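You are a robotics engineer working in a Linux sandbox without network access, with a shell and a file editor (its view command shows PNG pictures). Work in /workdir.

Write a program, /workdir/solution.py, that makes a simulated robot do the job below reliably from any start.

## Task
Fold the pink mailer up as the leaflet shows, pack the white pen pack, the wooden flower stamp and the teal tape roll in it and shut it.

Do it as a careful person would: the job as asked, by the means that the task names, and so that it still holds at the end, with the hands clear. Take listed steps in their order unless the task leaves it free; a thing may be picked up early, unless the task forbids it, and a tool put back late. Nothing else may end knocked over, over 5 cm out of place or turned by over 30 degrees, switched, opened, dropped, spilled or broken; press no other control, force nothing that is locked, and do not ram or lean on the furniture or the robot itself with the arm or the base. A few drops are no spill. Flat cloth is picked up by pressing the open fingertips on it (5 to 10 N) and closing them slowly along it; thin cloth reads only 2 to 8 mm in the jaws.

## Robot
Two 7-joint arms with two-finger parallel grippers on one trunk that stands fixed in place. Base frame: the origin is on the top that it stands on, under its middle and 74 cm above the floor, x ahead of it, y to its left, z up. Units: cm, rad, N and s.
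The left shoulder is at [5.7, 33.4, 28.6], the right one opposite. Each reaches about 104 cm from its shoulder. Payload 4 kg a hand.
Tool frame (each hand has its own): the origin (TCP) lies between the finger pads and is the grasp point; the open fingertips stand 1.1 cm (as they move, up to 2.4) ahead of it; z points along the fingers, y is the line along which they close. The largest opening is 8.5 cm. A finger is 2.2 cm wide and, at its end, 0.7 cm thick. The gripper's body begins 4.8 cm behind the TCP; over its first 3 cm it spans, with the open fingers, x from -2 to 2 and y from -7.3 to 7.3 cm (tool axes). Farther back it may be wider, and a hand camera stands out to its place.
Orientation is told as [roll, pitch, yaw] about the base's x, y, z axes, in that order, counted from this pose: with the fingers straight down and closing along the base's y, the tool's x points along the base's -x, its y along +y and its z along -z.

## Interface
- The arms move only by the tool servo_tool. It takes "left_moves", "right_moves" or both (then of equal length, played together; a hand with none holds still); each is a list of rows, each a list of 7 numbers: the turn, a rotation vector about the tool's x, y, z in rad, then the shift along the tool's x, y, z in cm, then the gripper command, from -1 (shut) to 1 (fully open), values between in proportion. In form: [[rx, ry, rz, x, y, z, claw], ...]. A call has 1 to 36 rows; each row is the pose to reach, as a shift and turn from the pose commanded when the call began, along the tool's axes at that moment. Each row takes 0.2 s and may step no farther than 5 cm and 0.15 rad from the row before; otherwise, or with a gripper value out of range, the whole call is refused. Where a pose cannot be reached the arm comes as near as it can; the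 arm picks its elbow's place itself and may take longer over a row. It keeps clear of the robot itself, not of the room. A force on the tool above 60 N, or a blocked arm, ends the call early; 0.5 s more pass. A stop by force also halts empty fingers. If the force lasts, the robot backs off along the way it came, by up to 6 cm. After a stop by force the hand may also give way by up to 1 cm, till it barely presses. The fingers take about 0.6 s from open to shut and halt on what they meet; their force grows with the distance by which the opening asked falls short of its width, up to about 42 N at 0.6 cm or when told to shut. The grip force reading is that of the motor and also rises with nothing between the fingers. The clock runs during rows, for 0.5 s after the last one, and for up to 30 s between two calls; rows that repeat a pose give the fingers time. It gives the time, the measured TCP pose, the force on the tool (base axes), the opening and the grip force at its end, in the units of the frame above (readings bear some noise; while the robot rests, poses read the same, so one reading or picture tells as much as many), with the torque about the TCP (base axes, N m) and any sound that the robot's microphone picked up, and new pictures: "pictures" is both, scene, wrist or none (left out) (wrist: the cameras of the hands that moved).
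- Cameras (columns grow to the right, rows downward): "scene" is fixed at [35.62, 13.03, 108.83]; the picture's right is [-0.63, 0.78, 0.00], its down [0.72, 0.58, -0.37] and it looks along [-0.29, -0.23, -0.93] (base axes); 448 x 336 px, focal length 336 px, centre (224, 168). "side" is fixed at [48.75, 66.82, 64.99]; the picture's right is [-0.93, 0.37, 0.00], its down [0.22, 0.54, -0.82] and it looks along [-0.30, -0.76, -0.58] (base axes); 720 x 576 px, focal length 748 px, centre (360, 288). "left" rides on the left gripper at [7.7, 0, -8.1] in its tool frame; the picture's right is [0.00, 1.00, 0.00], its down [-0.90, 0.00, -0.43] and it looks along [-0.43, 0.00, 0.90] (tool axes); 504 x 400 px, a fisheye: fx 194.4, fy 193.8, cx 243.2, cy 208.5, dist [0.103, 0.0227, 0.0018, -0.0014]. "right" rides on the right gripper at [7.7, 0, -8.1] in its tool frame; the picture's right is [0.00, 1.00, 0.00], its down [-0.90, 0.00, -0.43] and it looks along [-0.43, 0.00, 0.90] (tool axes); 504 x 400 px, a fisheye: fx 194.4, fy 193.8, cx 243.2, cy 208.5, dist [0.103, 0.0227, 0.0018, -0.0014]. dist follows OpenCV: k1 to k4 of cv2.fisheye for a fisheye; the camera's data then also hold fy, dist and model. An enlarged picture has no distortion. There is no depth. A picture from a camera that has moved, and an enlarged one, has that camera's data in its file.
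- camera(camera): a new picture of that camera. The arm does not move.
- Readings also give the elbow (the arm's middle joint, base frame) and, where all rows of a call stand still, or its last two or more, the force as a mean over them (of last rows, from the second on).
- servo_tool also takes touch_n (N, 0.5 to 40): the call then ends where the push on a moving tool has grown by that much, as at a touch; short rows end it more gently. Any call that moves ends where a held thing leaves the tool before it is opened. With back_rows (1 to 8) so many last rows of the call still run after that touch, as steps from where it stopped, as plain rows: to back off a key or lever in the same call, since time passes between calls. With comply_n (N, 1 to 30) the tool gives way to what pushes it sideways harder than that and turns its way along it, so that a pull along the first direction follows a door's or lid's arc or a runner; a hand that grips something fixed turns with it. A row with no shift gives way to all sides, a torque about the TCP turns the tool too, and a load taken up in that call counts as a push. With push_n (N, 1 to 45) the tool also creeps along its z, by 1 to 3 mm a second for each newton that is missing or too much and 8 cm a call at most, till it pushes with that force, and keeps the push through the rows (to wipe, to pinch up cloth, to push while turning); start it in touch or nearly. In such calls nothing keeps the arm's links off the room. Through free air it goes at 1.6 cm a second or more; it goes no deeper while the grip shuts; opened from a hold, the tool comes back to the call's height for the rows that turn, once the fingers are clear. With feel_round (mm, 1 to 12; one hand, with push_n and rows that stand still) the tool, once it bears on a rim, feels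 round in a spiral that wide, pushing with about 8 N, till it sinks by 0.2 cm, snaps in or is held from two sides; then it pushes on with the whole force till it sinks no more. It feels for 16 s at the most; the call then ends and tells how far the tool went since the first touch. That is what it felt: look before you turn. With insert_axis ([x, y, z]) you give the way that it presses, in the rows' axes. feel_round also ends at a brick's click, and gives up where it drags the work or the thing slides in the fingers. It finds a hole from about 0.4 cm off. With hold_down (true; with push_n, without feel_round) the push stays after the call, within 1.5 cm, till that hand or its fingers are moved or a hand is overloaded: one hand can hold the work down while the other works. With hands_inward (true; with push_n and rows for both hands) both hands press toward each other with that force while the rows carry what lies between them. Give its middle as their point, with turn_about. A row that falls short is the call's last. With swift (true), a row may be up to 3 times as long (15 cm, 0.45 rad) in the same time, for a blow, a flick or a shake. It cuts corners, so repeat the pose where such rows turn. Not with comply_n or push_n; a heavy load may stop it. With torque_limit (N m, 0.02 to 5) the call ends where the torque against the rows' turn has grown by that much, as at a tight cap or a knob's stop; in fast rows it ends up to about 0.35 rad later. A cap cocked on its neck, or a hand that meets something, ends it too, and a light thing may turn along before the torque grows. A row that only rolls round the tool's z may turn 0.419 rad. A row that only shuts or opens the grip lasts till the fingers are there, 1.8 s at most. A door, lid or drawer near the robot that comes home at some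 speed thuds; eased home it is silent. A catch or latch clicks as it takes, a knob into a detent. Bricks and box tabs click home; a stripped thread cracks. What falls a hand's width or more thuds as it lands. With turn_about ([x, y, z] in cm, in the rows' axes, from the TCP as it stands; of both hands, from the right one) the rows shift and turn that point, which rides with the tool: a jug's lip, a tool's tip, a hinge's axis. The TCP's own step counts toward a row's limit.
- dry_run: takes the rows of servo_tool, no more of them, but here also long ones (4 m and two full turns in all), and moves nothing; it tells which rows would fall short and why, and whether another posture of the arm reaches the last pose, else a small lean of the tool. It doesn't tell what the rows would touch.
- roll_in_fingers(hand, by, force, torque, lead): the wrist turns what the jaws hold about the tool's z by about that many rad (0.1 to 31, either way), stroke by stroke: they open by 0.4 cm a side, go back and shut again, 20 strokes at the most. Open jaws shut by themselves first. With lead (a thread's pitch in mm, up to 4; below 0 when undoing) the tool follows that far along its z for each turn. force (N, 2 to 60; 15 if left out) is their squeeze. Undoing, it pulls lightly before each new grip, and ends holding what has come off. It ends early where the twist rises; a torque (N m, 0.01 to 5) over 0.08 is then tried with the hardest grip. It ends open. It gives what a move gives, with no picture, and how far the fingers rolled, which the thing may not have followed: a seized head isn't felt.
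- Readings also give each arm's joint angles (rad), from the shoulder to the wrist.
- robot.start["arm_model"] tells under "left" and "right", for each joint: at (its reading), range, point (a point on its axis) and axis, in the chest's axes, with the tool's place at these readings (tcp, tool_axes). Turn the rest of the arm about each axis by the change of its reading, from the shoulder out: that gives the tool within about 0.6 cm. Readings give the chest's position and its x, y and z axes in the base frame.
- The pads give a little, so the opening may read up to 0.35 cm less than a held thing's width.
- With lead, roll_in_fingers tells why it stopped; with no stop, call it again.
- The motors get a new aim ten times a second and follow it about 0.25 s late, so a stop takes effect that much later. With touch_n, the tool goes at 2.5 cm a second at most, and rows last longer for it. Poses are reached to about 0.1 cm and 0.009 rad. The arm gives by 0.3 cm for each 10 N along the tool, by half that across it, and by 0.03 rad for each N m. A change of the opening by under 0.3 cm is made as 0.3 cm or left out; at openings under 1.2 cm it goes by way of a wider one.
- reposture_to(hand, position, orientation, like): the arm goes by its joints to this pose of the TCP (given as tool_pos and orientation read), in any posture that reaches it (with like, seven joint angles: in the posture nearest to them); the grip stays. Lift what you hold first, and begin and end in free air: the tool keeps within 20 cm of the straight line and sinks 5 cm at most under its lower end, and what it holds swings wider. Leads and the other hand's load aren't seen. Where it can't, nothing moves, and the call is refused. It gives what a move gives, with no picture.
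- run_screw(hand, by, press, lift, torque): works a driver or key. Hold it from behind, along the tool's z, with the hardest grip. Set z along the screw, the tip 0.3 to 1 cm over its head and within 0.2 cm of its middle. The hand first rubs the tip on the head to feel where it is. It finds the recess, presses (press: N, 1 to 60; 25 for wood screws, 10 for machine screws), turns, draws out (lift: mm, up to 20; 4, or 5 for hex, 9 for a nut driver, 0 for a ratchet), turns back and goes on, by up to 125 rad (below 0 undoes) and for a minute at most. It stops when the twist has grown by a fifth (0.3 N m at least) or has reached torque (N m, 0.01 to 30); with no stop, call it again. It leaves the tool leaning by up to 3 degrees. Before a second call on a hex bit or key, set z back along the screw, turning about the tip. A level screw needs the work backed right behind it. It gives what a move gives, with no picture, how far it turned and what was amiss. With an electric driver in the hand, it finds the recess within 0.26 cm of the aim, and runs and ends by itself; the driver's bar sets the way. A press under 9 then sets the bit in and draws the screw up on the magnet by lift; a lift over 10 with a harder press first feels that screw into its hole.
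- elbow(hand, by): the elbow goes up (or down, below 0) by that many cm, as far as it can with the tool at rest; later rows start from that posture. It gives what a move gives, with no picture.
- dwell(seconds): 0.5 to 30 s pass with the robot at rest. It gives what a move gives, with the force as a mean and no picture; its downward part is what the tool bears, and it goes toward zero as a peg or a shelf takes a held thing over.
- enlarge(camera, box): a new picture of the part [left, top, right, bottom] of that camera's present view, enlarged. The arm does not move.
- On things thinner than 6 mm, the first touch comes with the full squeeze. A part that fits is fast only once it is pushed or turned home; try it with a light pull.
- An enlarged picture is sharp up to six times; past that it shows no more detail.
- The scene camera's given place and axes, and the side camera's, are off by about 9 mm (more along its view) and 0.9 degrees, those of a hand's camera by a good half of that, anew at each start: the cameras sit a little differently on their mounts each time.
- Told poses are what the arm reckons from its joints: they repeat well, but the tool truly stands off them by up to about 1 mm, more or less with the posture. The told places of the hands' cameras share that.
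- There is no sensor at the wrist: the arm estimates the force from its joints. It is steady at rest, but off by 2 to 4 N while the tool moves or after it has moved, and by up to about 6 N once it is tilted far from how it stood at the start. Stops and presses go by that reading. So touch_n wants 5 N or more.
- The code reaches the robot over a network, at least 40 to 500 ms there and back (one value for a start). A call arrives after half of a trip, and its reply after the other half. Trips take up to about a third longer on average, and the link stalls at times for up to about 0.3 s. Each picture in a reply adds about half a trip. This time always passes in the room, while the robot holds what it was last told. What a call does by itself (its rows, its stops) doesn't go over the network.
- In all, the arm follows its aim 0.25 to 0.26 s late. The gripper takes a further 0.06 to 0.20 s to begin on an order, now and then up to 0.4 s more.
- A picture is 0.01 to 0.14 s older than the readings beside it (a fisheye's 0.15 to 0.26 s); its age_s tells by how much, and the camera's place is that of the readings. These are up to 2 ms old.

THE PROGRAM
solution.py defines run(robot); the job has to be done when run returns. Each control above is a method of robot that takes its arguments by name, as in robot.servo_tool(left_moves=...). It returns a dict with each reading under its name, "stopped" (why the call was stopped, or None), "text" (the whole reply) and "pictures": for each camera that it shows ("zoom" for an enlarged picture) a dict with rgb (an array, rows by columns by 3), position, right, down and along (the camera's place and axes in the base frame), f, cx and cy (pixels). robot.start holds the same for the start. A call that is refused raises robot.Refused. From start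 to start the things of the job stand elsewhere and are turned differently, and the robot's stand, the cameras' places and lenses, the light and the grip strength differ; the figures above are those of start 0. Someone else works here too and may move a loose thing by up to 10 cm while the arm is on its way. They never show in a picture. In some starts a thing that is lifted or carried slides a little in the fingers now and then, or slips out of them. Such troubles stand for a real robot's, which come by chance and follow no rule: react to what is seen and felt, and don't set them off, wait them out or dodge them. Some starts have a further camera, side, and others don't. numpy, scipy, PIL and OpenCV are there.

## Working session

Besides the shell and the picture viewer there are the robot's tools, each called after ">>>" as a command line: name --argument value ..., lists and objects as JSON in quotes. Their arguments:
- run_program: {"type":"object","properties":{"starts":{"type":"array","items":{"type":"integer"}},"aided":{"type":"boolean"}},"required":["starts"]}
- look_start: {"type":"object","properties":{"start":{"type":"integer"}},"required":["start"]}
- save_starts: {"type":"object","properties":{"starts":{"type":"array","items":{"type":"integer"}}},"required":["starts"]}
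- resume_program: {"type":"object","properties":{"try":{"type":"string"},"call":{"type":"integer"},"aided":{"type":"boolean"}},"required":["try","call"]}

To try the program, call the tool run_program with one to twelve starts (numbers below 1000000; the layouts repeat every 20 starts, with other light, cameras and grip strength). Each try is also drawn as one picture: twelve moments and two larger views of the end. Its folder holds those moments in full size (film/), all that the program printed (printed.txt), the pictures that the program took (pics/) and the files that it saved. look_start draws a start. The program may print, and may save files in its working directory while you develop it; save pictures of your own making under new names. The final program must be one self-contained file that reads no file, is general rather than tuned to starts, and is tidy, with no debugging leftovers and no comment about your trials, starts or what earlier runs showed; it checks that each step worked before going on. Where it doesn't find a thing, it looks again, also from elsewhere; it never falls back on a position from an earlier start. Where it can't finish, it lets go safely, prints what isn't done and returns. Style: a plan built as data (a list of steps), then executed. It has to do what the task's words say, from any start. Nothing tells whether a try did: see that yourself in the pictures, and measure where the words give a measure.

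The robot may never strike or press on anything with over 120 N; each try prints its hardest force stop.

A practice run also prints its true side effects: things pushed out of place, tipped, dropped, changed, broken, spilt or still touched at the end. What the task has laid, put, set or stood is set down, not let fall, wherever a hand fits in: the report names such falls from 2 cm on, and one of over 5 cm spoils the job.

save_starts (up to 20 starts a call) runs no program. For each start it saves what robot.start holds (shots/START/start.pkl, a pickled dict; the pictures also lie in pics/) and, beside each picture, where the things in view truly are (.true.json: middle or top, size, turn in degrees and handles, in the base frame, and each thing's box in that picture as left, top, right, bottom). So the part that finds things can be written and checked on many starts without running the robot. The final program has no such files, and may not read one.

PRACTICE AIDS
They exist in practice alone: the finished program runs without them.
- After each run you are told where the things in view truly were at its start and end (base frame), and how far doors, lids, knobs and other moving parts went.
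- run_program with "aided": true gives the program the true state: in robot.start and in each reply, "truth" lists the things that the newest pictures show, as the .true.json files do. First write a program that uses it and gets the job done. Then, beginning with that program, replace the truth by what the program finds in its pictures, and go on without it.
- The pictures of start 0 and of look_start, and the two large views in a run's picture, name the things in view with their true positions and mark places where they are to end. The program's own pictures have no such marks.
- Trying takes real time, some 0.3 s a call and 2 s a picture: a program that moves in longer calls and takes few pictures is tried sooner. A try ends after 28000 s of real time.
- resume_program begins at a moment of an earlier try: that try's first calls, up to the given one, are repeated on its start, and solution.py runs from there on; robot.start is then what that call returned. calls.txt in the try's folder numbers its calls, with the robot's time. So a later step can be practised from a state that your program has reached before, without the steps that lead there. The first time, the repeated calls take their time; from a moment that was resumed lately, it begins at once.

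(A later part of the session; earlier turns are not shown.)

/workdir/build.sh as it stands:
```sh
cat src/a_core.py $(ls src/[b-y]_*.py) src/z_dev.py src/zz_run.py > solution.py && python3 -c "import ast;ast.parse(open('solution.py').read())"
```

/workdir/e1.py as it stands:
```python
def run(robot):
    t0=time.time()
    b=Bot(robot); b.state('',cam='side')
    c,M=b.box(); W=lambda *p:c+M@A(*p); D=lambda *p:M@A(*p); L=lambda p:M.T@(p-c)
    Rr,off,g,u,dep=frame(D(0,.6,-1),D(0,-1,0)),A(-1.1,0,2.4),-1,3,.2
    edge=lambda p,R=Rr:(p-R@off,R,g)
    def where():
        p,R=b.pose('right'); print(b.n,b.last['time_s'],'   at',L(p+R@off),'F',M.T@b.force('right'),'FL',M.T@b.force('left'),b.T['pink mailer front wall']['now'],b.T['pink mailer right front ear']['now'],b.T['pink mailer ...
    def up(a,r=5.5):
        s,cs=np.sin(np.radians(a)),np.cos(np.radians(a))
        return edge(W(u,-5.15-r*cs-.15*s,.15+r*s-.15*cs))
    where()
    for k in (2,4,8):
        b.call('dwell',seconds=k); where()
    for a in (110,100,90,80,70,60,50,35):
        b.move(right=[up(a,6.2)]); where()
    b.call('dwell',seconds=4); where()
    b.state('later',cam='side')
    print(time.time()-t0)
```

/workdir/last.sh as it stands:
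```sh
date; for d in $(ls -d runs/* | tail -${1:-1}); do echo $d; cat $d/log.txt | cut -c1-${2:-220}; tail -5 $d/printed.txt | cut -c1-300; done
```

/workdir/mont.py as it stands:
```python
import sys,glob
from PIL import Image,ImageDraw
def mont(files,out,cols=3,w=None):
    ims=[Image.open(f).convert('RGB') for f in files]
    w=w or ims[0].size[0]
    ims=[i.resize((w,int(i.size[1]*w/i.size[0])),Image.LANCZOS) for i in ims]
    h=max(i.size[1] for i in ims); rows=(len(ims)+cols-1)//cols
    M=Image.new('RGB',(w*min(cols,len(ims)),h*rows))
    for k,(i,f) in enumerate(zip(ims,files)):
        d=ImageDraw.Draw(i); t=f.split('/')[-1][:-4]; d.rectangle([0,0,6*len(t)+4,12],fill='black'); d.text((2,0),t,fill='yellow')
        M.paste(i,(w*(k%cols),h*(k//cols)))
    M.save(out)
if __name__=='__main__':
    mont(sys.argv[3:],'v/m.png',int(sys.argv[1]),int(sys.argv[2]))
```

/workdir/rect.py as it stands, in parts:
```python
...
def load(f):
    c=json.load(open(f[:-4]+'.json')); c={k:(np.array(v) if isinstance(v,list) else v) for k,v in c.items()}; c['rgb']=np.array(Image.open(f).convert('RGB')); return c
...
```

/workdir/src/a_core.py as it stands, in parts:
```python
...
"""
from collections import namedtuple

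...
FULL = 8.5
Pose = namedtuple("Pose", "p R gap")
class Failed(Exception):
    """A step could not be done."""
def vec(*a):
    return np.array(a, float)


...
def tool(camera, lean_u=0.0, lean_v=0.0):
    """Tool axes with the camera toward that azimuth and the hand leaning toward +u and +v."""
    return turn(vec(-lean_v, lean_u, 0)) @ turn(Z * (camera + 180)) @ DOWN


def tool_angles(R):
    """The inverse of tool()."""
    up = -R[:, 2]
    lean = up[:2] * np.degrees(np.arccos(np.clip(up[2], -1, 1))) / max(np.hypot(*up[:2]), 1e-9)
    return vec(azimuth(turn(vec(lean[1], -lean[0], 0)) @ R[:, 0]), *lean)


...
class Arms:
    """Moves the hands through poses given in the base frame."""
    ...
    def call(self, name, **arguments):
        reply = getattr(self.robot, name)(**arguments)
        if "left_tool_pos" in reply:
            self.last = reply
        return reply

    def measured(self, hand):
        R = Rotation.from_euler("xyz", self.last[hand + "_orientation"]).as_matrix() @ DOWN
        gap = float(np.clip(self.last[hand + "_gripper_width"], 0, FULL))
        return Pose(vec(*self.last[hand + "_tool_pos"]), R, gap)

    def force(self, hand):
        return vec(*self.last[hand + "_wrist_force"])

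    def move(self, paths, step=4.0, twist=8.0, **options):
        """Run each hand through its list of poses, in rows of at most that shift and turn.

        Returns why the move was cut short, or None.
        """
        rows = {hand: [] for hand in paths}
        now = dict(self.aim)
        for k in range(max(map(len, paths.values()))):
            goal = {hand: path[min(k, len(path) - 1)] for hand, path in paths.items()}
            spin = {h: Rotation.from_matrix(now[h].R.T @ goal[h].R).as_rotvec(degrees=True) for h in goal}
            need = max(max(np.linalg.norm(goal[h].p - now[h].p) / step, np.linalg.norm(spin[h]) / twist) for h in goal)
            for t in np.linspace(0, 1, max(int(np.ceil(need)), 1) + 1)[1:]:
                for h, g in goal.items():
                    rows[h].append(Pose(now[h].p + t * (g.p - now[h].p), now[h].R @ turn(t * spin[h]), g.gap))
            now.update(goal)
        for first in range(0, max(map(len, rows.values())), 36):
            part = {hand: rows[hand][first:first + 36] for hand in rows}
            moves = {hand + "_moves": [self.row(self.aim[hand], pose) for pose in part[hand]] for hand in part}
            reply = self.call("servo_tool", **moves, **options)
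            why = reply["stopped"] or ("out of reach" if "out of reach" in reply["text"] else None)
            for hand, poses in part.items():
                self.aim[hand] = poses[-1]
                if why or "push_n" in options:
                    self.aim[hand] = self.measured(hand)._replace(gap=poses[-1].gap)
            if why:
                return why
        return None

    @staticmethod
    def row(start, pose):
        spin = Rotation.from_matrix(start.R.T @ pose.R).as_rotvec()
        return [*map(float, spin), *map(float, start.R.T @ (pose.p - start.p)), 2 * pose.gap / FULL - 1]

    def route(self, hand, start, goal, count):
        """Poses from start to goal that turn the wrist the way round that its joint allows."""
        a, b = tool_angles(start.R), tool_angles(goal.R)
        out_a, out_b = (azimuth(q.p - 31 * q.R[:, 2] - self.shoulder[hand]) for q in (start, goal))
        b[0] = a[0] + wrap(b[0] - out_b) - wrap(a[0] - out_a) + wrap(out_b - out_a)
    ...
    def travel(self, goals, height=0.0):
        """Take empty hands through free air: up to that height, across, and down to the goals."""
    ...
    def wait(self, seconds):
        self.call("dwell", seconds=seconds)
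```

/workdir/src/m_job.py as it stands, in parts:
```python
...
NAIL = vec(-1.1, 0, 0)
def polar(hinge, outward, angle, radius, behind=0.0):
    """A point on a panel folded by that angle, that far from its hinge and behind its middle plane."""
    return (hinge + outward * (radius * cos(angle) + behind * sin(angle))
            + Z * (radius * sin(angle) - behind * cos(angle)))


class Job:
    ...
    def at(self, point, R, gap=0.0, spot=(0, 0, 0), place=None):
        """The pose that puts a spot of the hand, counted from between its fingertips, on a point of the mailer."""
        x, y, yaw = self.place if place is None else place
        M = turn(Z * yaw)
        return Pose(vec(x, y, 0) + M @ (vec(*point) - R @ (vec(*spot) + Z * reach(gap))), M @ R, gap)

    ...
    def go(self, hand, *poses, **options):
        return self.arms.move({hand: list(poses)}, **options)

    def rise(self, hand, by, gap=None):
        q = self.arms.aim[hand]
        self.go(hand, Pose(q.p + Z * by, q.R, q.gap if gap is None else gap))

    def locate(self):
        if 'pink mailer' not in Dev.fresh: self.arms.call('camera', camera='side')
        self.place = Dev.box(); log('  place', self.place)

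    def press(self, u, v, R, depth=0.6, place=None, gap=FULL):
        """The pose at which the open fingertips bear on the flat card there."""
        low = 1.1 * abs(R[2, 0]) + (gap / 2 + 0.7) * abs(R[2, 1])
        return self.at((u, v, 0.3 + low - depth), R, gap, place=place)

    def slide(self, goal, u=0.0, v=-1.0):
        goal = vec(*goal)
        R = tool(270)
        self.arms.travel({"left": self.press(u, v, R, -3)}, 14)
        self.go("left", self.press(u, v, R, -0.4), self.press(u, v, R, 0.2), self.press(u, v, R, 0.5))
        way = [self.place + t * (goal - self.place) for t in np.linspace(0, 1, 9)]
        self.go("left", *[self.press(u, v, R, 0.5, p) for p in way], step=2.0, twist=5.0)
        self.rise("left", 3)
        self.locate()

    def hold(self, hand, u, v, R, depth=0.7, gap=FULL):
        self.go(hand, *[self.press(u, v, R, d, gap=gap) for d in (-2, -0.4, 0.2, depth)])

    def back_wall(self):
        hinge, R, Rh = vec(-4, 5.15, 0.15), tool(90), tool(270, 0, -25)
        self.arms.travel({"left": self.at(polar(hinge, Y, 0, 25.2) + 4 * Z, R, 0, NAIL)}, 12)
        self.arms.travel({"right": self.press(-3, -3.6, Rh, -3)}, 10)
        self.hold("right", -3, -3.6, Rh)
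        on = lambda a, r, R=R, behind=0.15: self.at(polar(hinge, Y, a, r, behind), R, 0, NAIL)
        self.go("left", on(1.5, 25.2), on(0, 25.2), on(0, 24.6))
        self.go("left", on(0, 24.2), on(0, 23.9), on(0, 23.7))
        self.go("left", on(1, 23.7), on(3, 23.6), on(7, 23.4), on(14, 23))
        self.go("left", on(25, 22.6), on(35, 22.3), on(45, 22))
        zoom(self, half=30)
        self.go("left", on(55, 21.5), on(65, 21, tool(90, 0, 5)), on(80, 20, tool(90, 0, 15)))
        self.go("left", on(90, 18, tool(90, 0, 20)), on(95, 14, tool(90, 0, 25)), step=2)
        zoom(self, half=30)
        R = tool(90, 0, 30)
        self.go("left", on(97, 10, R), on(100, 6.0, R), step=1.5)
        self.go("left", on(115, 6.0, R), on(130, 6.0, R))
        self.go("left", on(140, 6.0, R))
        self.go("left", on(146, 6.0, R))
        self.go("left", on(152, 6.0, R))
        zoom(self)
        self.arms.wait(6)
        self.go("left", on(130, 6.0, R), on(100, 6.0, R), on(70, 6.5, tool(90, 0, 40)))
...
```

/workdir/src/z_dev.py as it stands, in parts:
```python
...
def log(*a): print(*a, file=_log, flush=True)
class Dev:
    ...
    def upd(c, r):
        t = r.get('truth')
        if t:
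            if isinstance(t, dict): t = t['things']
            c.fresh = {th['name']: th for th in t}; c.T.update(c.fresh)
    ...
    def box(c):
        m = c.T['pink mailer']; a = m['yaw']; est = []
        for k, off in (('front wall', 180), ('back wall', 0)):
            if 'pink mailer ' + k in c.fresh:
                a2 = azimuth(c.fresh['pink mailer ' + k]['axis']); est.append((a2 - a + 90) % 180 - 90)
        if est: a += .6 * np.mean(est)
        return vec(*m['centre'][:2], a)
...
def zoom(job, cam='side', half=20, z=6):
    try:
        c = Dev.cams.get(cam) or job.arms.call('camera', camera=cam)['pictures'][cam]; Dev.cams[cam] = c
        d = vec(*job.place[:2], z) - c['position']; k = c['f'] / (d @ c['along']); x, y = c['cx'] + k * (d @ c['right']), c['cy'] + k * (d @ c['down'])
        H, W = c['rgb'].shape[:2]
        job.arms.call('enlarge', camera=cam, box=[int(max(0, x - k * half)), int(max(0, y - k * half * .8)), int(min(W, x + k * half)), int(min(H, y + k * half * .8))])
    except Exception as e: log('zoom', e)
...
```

View /workdir/v/m.png

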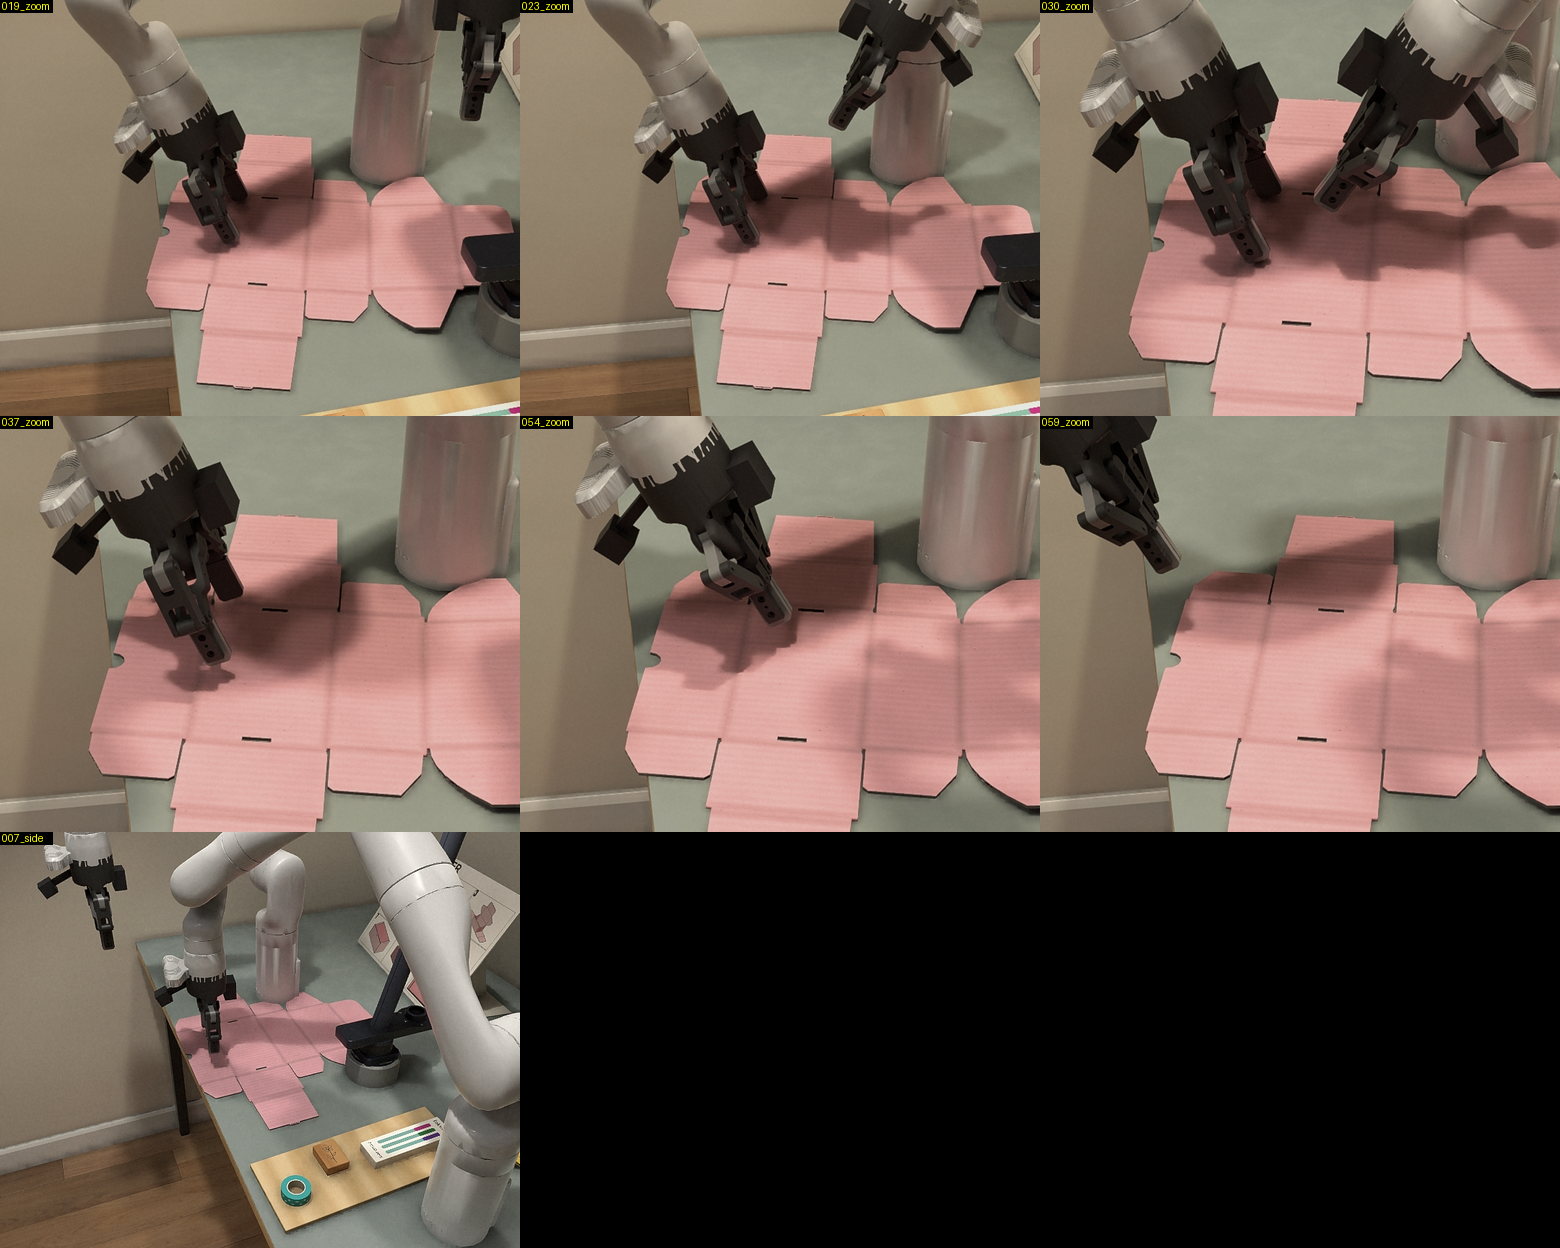

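```bash
cd /workdir && python3 - <<'E'
import re
s=open('src/a_core.py').read()
a=s.index("        for first in range(0, max(map(len, rows.values())), 36):"); b=s.index("    @staticmethod\n    def row")
s=s[:a]+'''        first, total = 0, max(map(len, rows.values()))
        while first < total:
            part = {hand: rows[hand][first:first + 36] for hand in rows}
            moves = {hand + "_moves": [self.row(self.aim[hand], pose) for pose in part[hand]] for hand in part}
            reply = self.call("servo_tool", **moves, **options)
            why = reply["stopped"] or ("out of reach" if "out of reach" in reply["text"] else None)
            for hand, poses in part.items():
                self.aim[hand] = poses[-1]
                if why or "push_n" in options:
                    self.aim[hand] = self.measured(hand)._replace(gap=poses[-1].gap)
            if why and not laden and "left the tool" in reply["text"]:
                done = first + int(re.search(r"row (\\d+)", reply["text"]).group(1)) - 1
                return self.move({hand: rows[hand][done:] for hand in rows}, step, twist, **options)
            if why:
                return why
            first += 36
        return None

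'''+s[b:]
s=s.replace("step=4.0, twist=8.0, **options","step=4.0, twist=8.0, laden=False, **options").replace("from collections","import re\nfrom collections")
s=s.replace("int(np.ceil(need))","int(np.ceil(need - 1e-6))")
open('src/a_core.py','w').write(s)
s=open('src/m_job.py').read()
a=s.index("    def press(")
s=s[:a]+'''    def press(self, u, v, R, depth=0.6, place=None, gap=FULL):
        """The pose at which the open fingertips bear on the flat card there."""
        low = 1.1 * abs(R[2, 0]) + (gap / 2 + 0.7) * abs(R[2, 1])
        return self.at((u, v, 0.3 + low - depth), R, gap, place=place)

    def hold(self, hand, u, v, R, force=25, gap=FULL):
        self.go(hand, *[self.press(u, v, R, d, gap=gap) for d in (-2, -0.4, 0.1, 0.4)])
        q = self.arms.aim[hand]
        self.go(hand, *[q] * 4, push_n=force, hold_down=True, insert_axis=list(map(float, -q.R[2])))

    def pry(self, hand, hinge, outward, length, R, top=45, mode=0.5):
        """Raise a flat panel by its free edge: the fingertip presses on the edge and follows its arc."""
        on = lambda a, r, dz=0.0: self.at(polar(hinge, outward, a, r, 0.15) + Z * dz, R, 0, NAIL)
        self.go(hand, on(0, length + .8, 3), on(0, length + .8, 0.6), on(0, length + .8), on(0, length + .3, -.1), on(0, length, -.1))
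        arc = (0, 0, 1, 2, 4, 6, 9, 12, 16, 20, 25, 30, 37, top)
        if mode < 2:
            self.go(hand, *[on(0, length - mode, -.1)] * 2)
            self.go(hand, *[on(a, length - mode) for a in arc])
        else:
            self.go(hand, *[on(a, length, -.1) for a in (0, 0, 0) + arc], push_n=mode, insert_axis=[-1, 0, 0])

    def start_front(self, mode):
        hinge, R, Rh = vec(-4.5, -5.15, 0.15), tool(270), tool(270)
        self.arms.travel({"left": self.press(3.5, 1, Rh, -3),
                          "right": self.at(polar(hinge, -Y, 0, 8.1) + 4 * Z, R, 0, NAIL)}, 12)
        self.hold("left", 3.5, 1, Rh)
        self.locate()
        self.pry("right", hinge, -Y, 7.25, R, 48, mode)
        self.go("right", self.at(polar(hinge, -Y, 35, 10), R, 0, NAIL))

    def grip_front(self, tilt=0.0, wall=55.0, place=None, gap=0.0):
        hinge = polar(vec(0, 5.15, 0.15), -Y, tilt, 10.3)
        return self.at(polar(hinge, -Y, wall, 4.2), tool(0, 0, wall - 90), gap, place=place)

    def fetch(self, goal):
        goal = vec(*goal)
        R = tool(0, 0, -35)
        low = lambda v, z: self.at((0, v, z), R, 4.5, (0, 2.25, 0))
        self.rise("left", 2)
        self.arms.travel({"left": self.at((14, 6, 22), tool(180), FULL, place=goal)}, 22)
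        self.arms.travel({"right": low(-15, 2.5)})
        self.go("right", low(-13.8, 0.75), low(-12.5, 0.75), low(-11.5, 0.8), self.grip_front(gap=4.5), step=1.5)
        self.go("right", self.grip_front())
        way = [self.place + t * (goal - self.place) for t in np.linspace(0, 1, 9)]
        self.go("right", *[self.grip_front(place=p) for p in way], step=2.0, twist=5.0)
        self.place = goal

    def crease_back(self):
        R = tool(90)
        self.arms.travel({"left": self.at((10, 8, 14), R, FULL)})
        self.hold("left", 3, 10, R, 20)
        self.go("right", *[self.grip_front(t, 55 + t / 5) for t in range(5, 81, 5)])
        zoom(self, half=30)
        self.arms.wait(2)
        self.go("left", self.at((3, 10, 2), R, FULL), self.at((3, 14, 22), R), self.at((1, 24, 22), R))
        self.go("right", *[self.grip_front(t, 55 + t / 5) for t in (*range(70, 0, -10), 3, 0)])
        self.go("right", self.grip_front(gap=4.5))
        zoom(self, half=30)
        q = self.arms.aim["right"]
        self.go("right", q._replace(p=q.p - 6 * q.R[:, 2]))
        self.locate()

    def back_wall(self):
        hinge, R, Rh = vec(1, 5.15, 0.15), tool(90), tool(270, 0, -25)
        self.arms.travel({"right": self.press(-1, -3.6, Rh, -5)}, 10)
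        self.hold("right", -1, -3.6, Rh)
        self.locate()
        on = lambda a, r, R=R, behind=0.15: self.at(polar(hinge, Y, a, r, behind), R, 0, NAIL)
        self.go("left", on(40, 26), on(25, 25.5), on(25, 22.5))
        self.go("left", on(40, 22.5), on(55, 22), on(65, 21, tool(90, 0, 5)), on(80, 20, tool(90, 0, 15)))
        zoom(self, half=30)
        self.go("left", on(90, 18, tool(90, 0, 20)), on(95, 14, tool(90, 0, 25)), step=2)
        R = tool(90, 0, 30)
        self.go("left", on(97, 10, R), on(100, 6.0, R), step=1.5)
        zoom(self, half=30)
        self.go("left", on(115, 6.0, R), on(130, 6.0, R))
        self.go("left", on(140, 6.0, R))
        self.go("left", on(146, 6.0, R))
        self.go("left", on(152, 6.0, R))
        zoom(self)
        self.arms.wait(6)
        self.go("left", on(130, 6.0, R), on(100, 6.0, R), on(70, 6.5, tool(90, 0, 40)))
        self.go("left", self.at((1, 17, 8), tool(90, 0, 20)), self.at((1, 22, 26), tool(90)))
        self.rise("right", 2)
        zoom(self)
        self.locate()

    def front_wall(self):
        hinge, R, Rh = vec(-4, -5.15, 0.15), tool(270, 0, -30), tool(270, 0, -8)
        on = lambda a, r: self.at(polar(hinge, -Y, a, r, 0.15), R, 0, NAIL)
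        self.arms.travel({"right": on(20, 9.5)}, 10)
        self.arms.travel({"left": self.at((12, 2, 28), tool(90))})
        self.arms.travel({"left": self.at((5, -1, 8), Rh, FULL)}, 30)
        self.hold("left", 5, 2.6, Rh)
        self.locate()
        self.go("right", on(10, 8.4), on(12, 7), on(20, 6.5), on(35, 6.2), on(50, 6))
        self.go("right", *[on(a, 6) for a in (70, 90, 110, 130)])
        self.go("right", on(140, 6))
        self.go("right", on(146, 6))
        self.go("right", on(152, 6))
        zoom(self)
        self.arms.wait(6)
        self.go("right", *[on(a, 6) for a in (130, 110, 90, 70)], on(55, 9))
        self.rise("left", 1)
        zoom(self)
'''
open('src/m_job.py','w').write(s)
E
cat > mkstarts.py <<'E'
import pickle,glob
d={}
for f in glob.glob('shots/*/start.pkl'):
    s=pickle.load(open(f,'rb')); d[(round(float(s['pictures']['scene']['f']),1),round(float(s['pictures']['scene']['position'][0]),1))]=int(f.split('/')[1])
open('src/y_starts.py','w').write('STARTS=%r\n'%d)
E
python3 mkstarts.py
cat >> src/z_dev.py <<'E'
def which(robot):
    c = robot.start.get('pictures', {}).get('scene')
    if c is None: c = robot.camera(camera='scene')['pictures']['scene']; Dev.n += 1
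    return STARTS.get((round(float(c['f']), 1), round(float(c['position'][0]), 1)), -1)
_move = Arms.move
def _dev_move(self, paths, *a, **k):
    why = _move(self, paths, *a, **k)
    if why == 'out of reach' and Dev.strict: raise Failed(why)
    return why
Arms.move = _dev_move; Dev.strict = True
E
cat > src/zz_run.py <<'E'
def run(robot):
    Dev.upd(robot.start); t0 = _time.time(); S = which(robot)
    j = Job(robot); Dev.job = j
    try:
        j.locate()
        j.arms.travel({"right": Pose(vec(42, -32, 22), tool(0), FULL), "left": Pose(vec(36, 0, 22), tool(0), FULL)})
        if S == 0:
            Dev.verbose = False
            for R, gap, dep, st, dx in ((tool(270), FULL, .5, .4, 6), (tool(270), FULL, 1.3, 2, 6), (tool(270), FULL, .3, 2, 6), (tool(270), 0, .8, 2, -6), (tool(270, 0, -20), FULL, .8, 2, 6), (tool(270, 0, -20), FULL, .8, 2, -6), (tool(180), FULL, .8, 2, 6), (tool(270), FULL, 1.3, .5, -6)):
                j.arms.travel({"left": j.press(0, -1, R, -2, gap=gap)})
                j.go("left", *[j.press(0, -1, R, d, gap=gap) for d in (-.4, .1, dep)]); f0 = j.arms.force('left')
                p0 = j.place.copy()
                j.go("left", j.press(0, -1, R, dep, j.place + vec(dx, 0, 0), gap), step=st); f1 = j.arms.force('left')
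                j.rise("left", 2); j.place = Dev.box(); log(tool_angles(R), gap, dep, st, dx, j.place - p0, f0, f1)
        else:
            j.start_front({7: .5, 13: 9, 19: .8}[S])
            j.fetch((23.5, -17, 85))
            j.crease_back()
            j.back_wall()
            j.front_wall()
    except Exception: log(_tb.format_exc()[-400:])
    log('real', _time.time() - t0)
E
sh build.sh
```

```text
(no output)
```

>>> run_program --starts '[0,7,13]' --aided true

```text
start 0: the program ran to its end; ended at 55 s after 38 calls; force stops 0; side effects: none; picture: runs/013_start0/film.png
truly, at the start (base frame, cm): pink mailer middle [10.1, -16.1, 0.2], turned 94.0 degrees; white pen pack middle [5.1, 19.5, 1.8], turned 92.0 degrees; pink mailer inside top [9.7, -16.2, 0.3], turned 94.0 degrees; wooden flower stamp middle [18.0, 17.9, 1.8], turned -178.0 degrees; teal tape roll middle [25.5, 21.7, 1.7], turned 92.0 degrees; pink mailer front wall middle [18.8, -15.5, 0.2], turned to -0.0 degrees (shut 90.0, open 0.0); pink mailer right front ear middle [17.9, -4.3, 0.2], turned to -0.0 degrees (shut 90.0, open 0.0); pink mailer left front ear middle [19.5, -26.8, 0.2], turned to -0.0 degrees (shut 90.0, open 0.0)
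truly, at the end (base frame, cm): pink mailer middle [17.9, -17.4, 0.2], turned 92.0 degrees; white pen pack middle [5.1, 19.5, 1.8], turned 92.0 degrees; pink mailer inside top [17.5, -17.4, 0.3], turned 92.0 degrees; wooden flower stamp middle [18.0, 17.9, 1.8], turned -178.0 degrees; teal tape roll middle [25.5, 21.7, 1.7], turned 92.0 degrees; pink mailer front wall middle [26.7, -17.0, 0.2], turned to 0.2 degrees (shut 90.0, open 0.0); pink mailer back wall middle [9.1, -17.7, 0.2], turned to 0.0 degrees (shut 90.0, open 0.0); pink mailer right outer wall middle [17.4, -4.4, 0.2], turned to 0.0 degrees (shut 90.0, open 0.0); pink mailer left outer wall middle [18.5, -30.4, 0.2], turned to 0.0 degrees (shut 90.0, open 0.0); pink mailer right front ear middle [26.1, -5.7, 0.2], turned to 0.8 degrees (shut 90.0, open 0.0); pink mailer right back ear middle [8.8, -6.5, 0.2], turned to 0.8 degrees (shut 90.0, open 0.0); pink mailer left front ear middle [27.1, -28.3, 0.2], turned to 0.7 degrees (shut 90.0, open 0.0); pink mailer left back ear middle [9.8, -29.0, 0.2], turned to 0.7 degrees (shut 90.0, open 0.0); pink mailer right wall top middle [17.2, -0.4, 0.2], turned to 0.0 degrees (shut 90.0, open 0.0); pink mailer left wall top middle [18.7, -34.3, 0.2], turned to -0.1 degrees (shut 90.0, open 0.0); pink mailer lid middle [0.5, -18.1, 0.2], turned to -0.1 degrees (shut 90.0, open 0.0)
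truly, parts that move: pink mailer front wall turns from 90 (shut) to 0 (open) degrees: -0 at the start, -0 to 0.5 on the way, 0.2 at the end; pink mailer right front ear turns from 90 (shut) to 0 (open) degrees: -0 at the start, -0 to 0.8 on the way, 0.8 at the end; pink mailer left front ear turns from 90 (shut) to 0 (open) degrees: -0 at the start, -0 to 0.8 on the way, 0.7 at the end; pink mailer right outer wall turns from 90 (shut) to 0 (open) degrees: -0 at the start, -0 to 0.2 on the way, 0 at the end; pink mailer right wall top turns from 90 (shut) to 0 (open) degrees: 0 at the start, -0.1 to 0 on the way, 0 at the end; pink mailer right inner wall turns from 90 (shut) to 0 (open) degrees: 0 at the start, 0 to 0 on the way, 0 at the end; pink mailer left wall top turns from 90 (shut) to 0 (open) degrees: 0 at the start, -0.1 to 0 on the way, -0.1 at the end; pink mailer left inner wall turns from 90 (shut) to 0 (open) degrees: 0 at the start, 0 to 0 on the way, -0 at the end

start 7: the program ran to its end; ended at 22 s after 10 calls; force stops 0; side effects: none; picture: runs/013_start7/film.png
truly, at the start (base frame, cm): pink mailer middle [22.4, -19.7, 0.2], turned 72.0 degrees; white pen pack middle [9.0, 14.7, 1.8], turned 95.0 degrees; pink mailer inside top [22.0, -19.5, 0.3], turned 72.0 degrees; wooden flower stamp middle [21.9, 14.0, 1.8], turned -175.0 degrees; teal tape roll middle [29.3, 18.2, 1.7], turned 95.0 degrees; pink mailer right inner wall middle [28.6, 0.2, 0.2], turned to 0.0 degrees (shut 90.0, open 0.0); pink mailer right wall top middle [27.5, -3.5, 0.2], turned to 0.0 degrees (shut 90.0, open 0.0); pink mailer front wall middle [30.7, -22.3, 0.2], turned to -0.0 degrees (shut 90.0, open 0.0); pink mailer right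 front ear middle [34.0, -11.5, 0.2], turned to -0.0 degrees (shut 90.0, open 0.0); pink mailer right outer wall middle [26.3, -7.3, 0.2], turned to -0.0 degrees (shut 90.0, open 0.0); pink mailer left front ear middle [27.2, -33.0, 0.2], turned to -0.0 degrees (shut 90.0, open 0.0); order board middle [17.0, 15.5, 0.5], turned 95.0 degrees; pink mailer right back ear middle [17.5, -6.3, 0.2], turned to 0.0 degrees (shut 90.0, open 0.0); pink mailer left outer wall middle [18.4, -32.1, 0.2], turned to -0.0 degrees (shut 90.0, open 0.0); pink mailer left wall top middle [17.2, -35.9, 0.2], turned to 0.0 degrees (shut 90.0, open 0.0)
truly, at the end (base frame, cm): pink mailer middle [22.3, -19.7, 0.2], turned 72.0 degrees; white pen pack middle [9.0, 14.7, 1.8], turned 95.0 degrees; pink mailer inside top [21.9, -19.6, 0.3], turned 72.0 degrees; wooden flower stamp middle [21.9, 14.0, 1.8], turned -175.0 degrees; teal tape roll middle [29.3, 18.2, 1.7], turned 95.0 degrees; pink mailer front wall middle [30.7, -22.4, 0.2], turned to 0.0 degrees (shut 90.0, open 0.0); pink mailer left front ear middle [27.1, -33.1, 0.2], turned to 0.0 degrees (shut 90.0, open 0.0); pink mailer left outer wall middle [18.4, -32.1, 0.2], turned to 0.0 degrees (shut 90.0, open 0.0); pink mailer right front ear middle [34.0, -11.6, 0.2], turned to 0.0 degrees (shut 90.0, open 0.0); pink mailer back wall middle [13.9, -17.0, 0.2], turned to 0.0 degrees (shut 90.0, open 0.0); pink mailer right outer wall middle [26.3, -7.3, 0.2], turned to 0.0 degrees (shut 90.0, open 0.0); pink mailer left wall top middle [17.1, -35.9, 0.2], turned to -0.0 degrees (shut 90.0, open 0.0); pink mailer right back ear middle [17.5, -6.3, 0.2], turned to 0.0 degrees (shut 90.0, open 0.0); pink mailer right wall top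 middle [27.5, -3.5, 0.2], turned to -0.0 degrees (shut 90.0, open 0.0); pink mailer left inner wall middle [16.0, -39.6, 0.2], turned to -0.0 degrees (shut 90.0, open 0.0); pink mailer left back ear middle [10.6, -27.8, 0.2], turned to 0.0 degrees (shut 90.0, open 0.0)
truly, parts that move: pink mailer right inner wall turns from 90 (shut) to 0 (open) degrees: 0 at the start, 0 to 0 on the way, -0 at the end; pink mailer right wall top turns from 90 (shut) to 0 (open) degrees: 0 at the start, 0 to 0 on the way, -0 at the end; pink mailer front wall turns from 90 (shut) to 0 (open) degrees: -0 at the start, -0 to -0 on the way, 0 at the end; pink mailer right front ear turns from 90 (shut) to 0 (open) degrees: -0 at the start, -0 to -0 on the way, 0 at the end; pink mailer right outer wall turns from 90 (shut) to 0 (open) degrees: -0 at the start, -0 to -0 on the way, 0 at the end; pink mailer left front ear turns from 90 (shut) to 0 (open) degrees: -0 at the start, -0 to -0 on the way, 0 at the end; pink mailer right back ear turns from 90 (shut) to 0 (open) degrees: 0 at the start, 0 to 0 on the way, 0 at the end; pink mailer left outer wall turns from 90 (shut) to 0 (open) degrees: -0 at the start, -0 to -0 on the way, 0 at the end

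start 13: the program ran to its end; ended at 22 s after 9 calls; force stops 0; side effects: none; picture: runs/013_start13/film.png
truly, at the start (base frame, cm): pink mailer middle [20.3, -19.9, 0.2], turned 94.0 degrees; white pen pack middle [7.0, 14.7, 1.8], turned 90.0 degrees; pink mailer inside top [19.9, -19.9, 0.3], turned 94.0 degrees; wooden flower stamp middle [19.8, 12.7, 1.8], turned 180.0 degrees; teal tape roll middle [27.5, 16.2, 1.7], turned 90.0 degrees; pink mailer left front ear middle [29.6, -30.6, 0.2], turned to -0.0 degrees (shut 90.0, open 0.0); pink mailer front wall middle [29.0, -19.3, 0.2], turned to -0.0 degrees (shut 90.0, open 0.0); pink mailer left outer wall middle [21.1, -32.9, 0.2], turned to -0.0 degrees (shut 90.0, open 0.0); pink mailer left wall top middle [21.4, -36.8, 0.2], turned to 0.0 degrees (shut 90.0, open 0.0); pink mailer left inner wall middle [21.6, -40.7, 0.2], turned to 0.0 degrees (shut 90.0, open 0.0); pink mailer right front ear middle [28.2, -8.1, 0.2], turned to -0.0 degrees (shut 90.0, open 0.0); pink mailer right inner wall middle [19.0, 1.0, 0.2], turned to 0.0 degrees (shut 90.0, open 0.0); pink mailer right wall top middle [19.2, -2.9, 0.2], turned to 0.0 degrees (shut 90.0, open 0.0); order board middle [15.0, 14.7, 0.5], turned 90.0 degrees; pink mailer right outer wall middle [19.5, -6.9, 0.2], turned to -0.0 degrees (shut 90.0, open 0.0); pink mailer left back ear middle [12.4, -31.7, 0.2], turned to 0.0 degrees (shut 90.0, open 0.0)
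truly, at the end (base frame, cm): pink mailer middle [20.2, -19.9, 0.2], turned 93.0 degrees; white pen pack middle [7.0, 14.7, 1.8], turned 90.0 degrees; pink mailer inside top [19.8, -19.9, 0.3], turned 93.0 degrees; wooden flower stamp middle [19.8, 12.7, 1.8], turned 180.0 degrees; teal tape roll middle [27.5, 16.2, 1.7], turned 90.0 degrees; pink mailer front wall middle [29.0, -19.4, 0.2], turned to 0.0 degrees (shut 90.0, open 0.0); pink mailer left front ear middle [29.5, -30.7, 0.2], turned to 0.0 degrees (shut 90.0, open 0.0); pink mailer back wall middle [11.4, -20.4, 0.2], turned to 0.0 degrees (shut 90.0, open 0.0); pink mailer right outer wall middle [19.5, -6.9, 0.2], turned to 0.0 degrees (shut 90.0, open 0.0); pink mailer right back ear middle [10.9, -9.1, 0.2], turned to 0.0 degrees (shut 90.0, open 0.0); pink mailer right front ear middle [28.2, -8.2, 0.2], turned to 0.0 degrees (shut 90.0, open 0.0); pink mailer right wall top middle [19.3, -3.0, 0.2], turned to -0.0 degrees (shut 90.0, open 0.0); pink mailer left outer wall middle [20.9, -32.9, 0.2], turned to 0.0 degrees (shut 90.0, open 0.0); pink mailer left back ear middle [12.2, -31.7, 0.2], turned to 0.0 degrees (shut 90.0, open 0.0); pink mailer lid middle [2.8, -20.9, 0.2], turned to -0.0 degrees (shut 90.0, open 0.0); pink mailer left wall top middle [21.1, -36.9, 0.2], turned to -0.0 degrees (shut 90.0, open 0.0)
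truly, parts that move: pink mailer left front ear turns from 90 (shut) to 0 (open) degrees: -0 at the start, -0 to -0 on the way, 0 at the end; pink mailer front wall turns from 90 (shut) to 0 (open) degrees: -0 at the start, -0 to -0 on the way, 0 at the end; pink mailer left outer wall turns from 90 (shut) to 0 (open) degrees: -0 at the start, -0 to -0 on the way, 0 at the end; pink mailer left wall top turns from 90 (shut) to 0 (open) degrees: 0 at the start, 0 to 0 on the way, -0 at the end; pink mailer left inner wall turns from 90 (shut) to 0 (open) degrees: 0 at the start, 0 to 0 on the way, 0 at the end; pink mailer right front ear turns from 90 (shut) to 0 (open) degrees: -0 at the start, -0 to -0 on the way, 0 at the end; pink mailer right inner wall turns from 90 (shut) to 0 (open) degrees: 0 at the start, 0 to 0 on the way, -0 at the end; pink mailer right wall top turns from 90 (shut) to 0 (open) degrees: 0 at the start, 0 to 0 on the way, -0 at the end
```

```bash
cd /workdir && sh last.sh 3 170
```

```text
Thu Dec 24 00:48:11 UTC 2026
runs/013_start0
  place [ 10.1 -16.1  94. ]
#1 4s L(14.2,-26.9,20.9|8.5) F(-0,0,0) R(-18.1,-30.7,20.9|8.5) F(-1,0,1) d(0.0,0.0,0|0) 
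[-90.  -0.  -0.] 8.5 0.5 0.4 6 [ 4.9 -0.1  0. ] [-0.4  1.2  9.6] [-3.5 -0.3  6.3]
#9 17s L(-0.4,-7.0,1.0|8.5) F(-0,-0,0) d(-0.6,-4.4,0|0)  >> stopped in row 1 (left hand): the held thing left the tool; the commanded pose is now the measured one
[-90.  -0.  -0.] 8.5 1.3 2 6 [ 4.4 -0.3  0. ] [-3.6  6.2 24.6] [-8.4  1.5 16.4]
[-90.  -0.  -0.] 8.5 0.3 2 6 [ 2.9   0.   -1.09] [0.2 1.4 6.4] [-3.8 -0.6  7. ]
[-90.  -0.  -0.] 0 0.8 2 -6 [-3.2 -0.1  0. ] [ 0.2  3.4 16.4] [ 5.8 -0.6 14.1]
#22 33s L(-0.2,-7.0,1.8|8.5) F(1,-1,-1) d(-0.3,-4.5,-0|0)  >> stopped in row 1 (left hand): the held thing left the tool; the commanded pose is now the measured one
[-90.  -0. -20.] 8.5 0.8 2 6 [ 4.5  -0.1  -0.34] [-0.2  3.9 13.4] [-4.1  1.6 11.7]
#27 38s L(0.3,5.0,1.8|8.5) F(1,-1,-1) d(-0.0,4.1,-0|0)  >> stopped in row 1 (left hand): the held thing left the tool; the commanded pose is now the measured one
[-90.  -0. -20.] 8.5 0.8 2 -6 [-4.1 -0.2 -0.4] [-2.5  5.2 14.2] [3.  0.7 7.9]
#32 45s L(-0.2,-7.0,1.4|8.5) F(-0,0,0) d(-0.3,-3.5,0|0)  >> stopped in row 1 (left hand): the held thing left the tool; the commanded pose is now the measured one
[180.  -0.  -0.] 8.5 0.8 2 6 [ 3.5 -0.2  0. ] [-1.6  5.3 16.9] [-6.5  0.6 12. ]
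#37 54s L(0.2,5.0,1.0|8.5) F(-0,0,-0) d(-0.1,5.1,0|0)  >> stopped in row 1 (left hand): the held thing left the tool; the commanded pose is now the measured one
[-90.  -0.  -0.] 8.5 1.3 0.5 -6 [-5.1 -0.3  0. ] [-5.4  7.  25.3] [ 4.8 -0.9  9.1]
real 117.27792620658875
runs/013_start13
  place [ 20.3  -19.9   93.66]
#1 4s L(18.8,-16.9,20.9|8.5) F(0,-1,1) R(-13.5,-20.8,20.9|8.5) F(2,0,-0) d(0.0,0.0,0|0) 
#2 8s L(3.5,1.1,3.3|8.5) F(-1,-0,-0) R(-4.5,-14.3,4.1|0.0) F(-0,0,1) d(0.0,0.0,0|0) 
#3 9s L(3.4,1.0,0.3|8.5) F(3,-0,8) d(0.0,0.0,0|0) 
#4 11s L(3.4,1.0,0.2|8.5) F(7,1,25) d(0.0,0.0,0|0) 
  place [ 20.3  -19.9   93.66]
#5 13s R(-4.5,-13.5,-0.0|0.0) F(-1,-1,2) d(0.0,0.0,0|0) 
#6 17s R(-4.5,-9.9,5.4|0.0) F(1,-0,1) d(0.0,0.1,-1|0) 
#7 18s R(-4.5,-14.5,5.9|0.0) F(0,1,1) d(0.0,0.1,-1|0) 
#8 19s L(3.5,1.1,0.9|8.5) F(1,-1,0) d(0.0,0.1,-0|0) 
#9 22s L(3.5,1.0,10.9|8.5) F(0,-1,0) d(0.0,0.1,-0|0)  >> left hand out of reach, approached as far as the arm can: row 2 (row 2: the arm would meet the other arm; short b
^^^^^^^^^^^^^^^^^^^^^^^^^^^^^^
  File "solution.py", line 153, in travel
    return self.move(paths, step=8.0, twist=22.0, swift=True)
           ~~~~~~~~~^^^^^^^^^^^^^^^^^^^^^^^^^^^^^^^^^^^^^^^^^
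  File "solution.py", line 368, in _dev_move
    if why == 'out of reach' and Dev.strict: raise Failed(why)
                                             ^^^^^^^^^^^^^^^^^
<run_path>.Failed: out of reach

real 50.854844093322754
runs/013_start7
  place [ 22.4  -19.7   72.28]
#1 4s L(22.9,-7.0,20.9|8.5) F(0,-1,0) R(-5.7,-22.5,20.9|8.5) F(1,-0,1) d(0.0,0.0,0|0) 
#2 8s L(3.4,1.0,3.3|8.5) F(0,0,1) R(-4.5,-14.3,4.1|0.0) F(0,-0,2) d(0.0,0.0,0|0) 
#3 9s L(3.5,1.1,0.2|8.5) F(1,1,10) d(0.0,0.0,0|0) 
#4 11s L(3.5,1.0,0.2|8.5) F(6,5,26) d(0.0,0.0,0|0) 
  place [ 22.4  -19.7   72.28]
#5 13s R(-4.6,-13.6,-0.0|0.0) F(1,-2,4) d(0.0,0.0,0|0) 
#6 14s R(-4.6,-13.5,0.0|0.0) F(1,-8,3) d(0.0,0.0,0|0) 
#7 18s R(-4.5,-10.9,5.1|0.0) F(2,1,0) d(-0.0,0.1,-0|0) 
#8 19s R(-4.6,-14.4,5.9|0.0) F(1,4,-1) d(-0.0,0.1,-0|0) 
#9 20s L(3.5,1.0,1.1|8.5) F(1,1,-1) d(-0.0,0.1,0|0) 
#10 22s L(3.5,1.0,17.3|8.5) F(-1,1,-1) d(-0.0,0.1,0|0)  >> left hand out of reach, approached as far as the arm can: row 3 (row 3: the arm would meet the other arm; short
^^^^^^^^^^^^^^^^^^^^^^^^^^^^^^
  File "solution.py", line 153, in travel
    return self.move(paths, step=8.0, twist=22.0, swift=True)
           ~~~~~~~~~^^^^^^^^^^^^^^^^^^^^^^^^^^^^^^^^^^^^^^^^^
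  File "solution.py", line 368, in _dev_move
    if why == 'out of reach' and Dev.strict: raise Failed(why)
                                             ^^^^^^^^^^^^^^^^^
<run_path>.Failed: out of reach

real 52.47481656074524
```

```bash
cd /workdir && for d in runs/011*; do echo $d; grep -E "touch|lifted|released|pos" $d/log.txt | head -6 | cut -c1-170; done; grep -h -E "touch|arc|lift" runs/009_start2/*.txt | head -12 | cut -c1-200; grep -n "arc\|touch" e1.py | head; python3 mont.py 3 520 runs/013_start7/film/0[6-9]*.png runs/013_start7/film/1*.png
```

```text
runs/011_start22
#3 t=7.6 hold left pos [26.16 -1.05  2.48] err [-0.06  0.08 -0.53] 0.005 F [-1.4 -0.7 14.1] w 0.0 
#6 t=14.2 None right pos [ 31.17 -18.63   2.39] err [ 0.27 -0.63 -0.01] 0.008 F [ 1.7 -1.7  0.6] w 0.0 stopped in row 12 (right hand): the force on the tool changed by as
6 14.2 touch at [  3.   -12.46  -0.02] F [ 0.86 -2.25  0.6 ] 0 {}
7 18.0 lifted at [  2.98 -10.41   4.74] F [-0.89 -1.25  0.3 ] 0 {'fw': 10.1}
8 20.3 released at [  3.03 -12.97   1.27] F [-1.54 -0.74  0.7 ] 0 {'fw': 10.1}
#9 t=22.4 None right pos [ 30.75 -17.55   6.03] err [ 0.33 -0.62  0.25] 0.006 F [  2.7 -14.5   6.3] w 0.0 
runs/011_start42
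#3 t=7.4 hold left pos [26.25 -1.14  2.51] err [ 0.03 -0.01 -0.5 ] 0.01 F [ 0.   4.2 14. ] w 0.0 
#6 t=13.1 None right pos [ 31.18 -18.63   2.42] err [ 0.28 -0.63  0.02] 0.001 F [ 1.2 -1.5  0.5] w 0.0 stopped in row 11 (right hand): the force on the tool changed by as
6 13.1 touch at [  3.   -12.44   0.02] F [ 0.48 -1.86  0.5 ] 0 {}
7 16.7 lifted at [  3.   -10.4    4.78] F [ 0.26 -0.88 -1.3 ] 0 {}
8 18.8 released at [  3.   -12.93   1.19] F [-1.66  1.18  0.  ] 0 {}
runs/011_start62
#1 t=3.0 None left pos [45.27 14.16 17.32] err [-0.42  8.7   6.92] 1.088 F [ 0.2 -0.1 -0.2] w 0.0 
#1 t=3.0 None right pos [22.37 -8.33 18.69] err [-0.01  0.11  8.54] 0.002 F [ 3.4 -0.5 -1.5] w 0.0 
#2 t=3.9 None right pos [22.41 -8.31 18.28] err [-0.02  0.58 15.23] 0.389 F [ 1.3  2.1 -0.7] w 0.0 
#3 t=4.8 hold right pos [22.67 -8.22 17.81] err [ 0.26  0.09 -0.47] 0.012 F [ 1.7  0.  -0.8] w 0.0 
#5 t=7.9 None left pos [45.9   5.57  3.28] err [-0.02  0.01  0.88] 0.003 F [-5.   1.2 18.3] w 0.0 
#6 t=9.7 None left pos [45.85  5.53  3.28] err [1.21 0.54 0.88] 0.01 F [ 0.1 -2.9  1.8] w 0.0 stopped in row 6 (left hand): the force on the tool changed by as much as wa
runs/011_start82
#3 t=7.4 hold right pos [ 26.57 -15.87   2.48] err [-0.04 -0.09 -0.57] 0.005 F [-0.6  0.1 15.8] w 0.0 
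#6 t=14.1 None left pos [39.6  -8.74  2.43] err [0.33 0.19 0.03] 0.005 F [0.7 2.6 0.4] w 0.0 stopped in row 15 (left hand): the force on the tool changed by as much as wa
6 14.1 touch at [13.64 -7.95  0.03] F [1.7  2.09 0.4 ] 0 {}
7 17.8 lifted at [11.88 -8.    3.81] F [3.99 0.84 4.2 ] 0 {'rfe': 52.5}
8 19.9 released at [14.45 -8.03  1.23] F [0.38 1.58 2.4 ] 0 {'rfe': 22.8}
```

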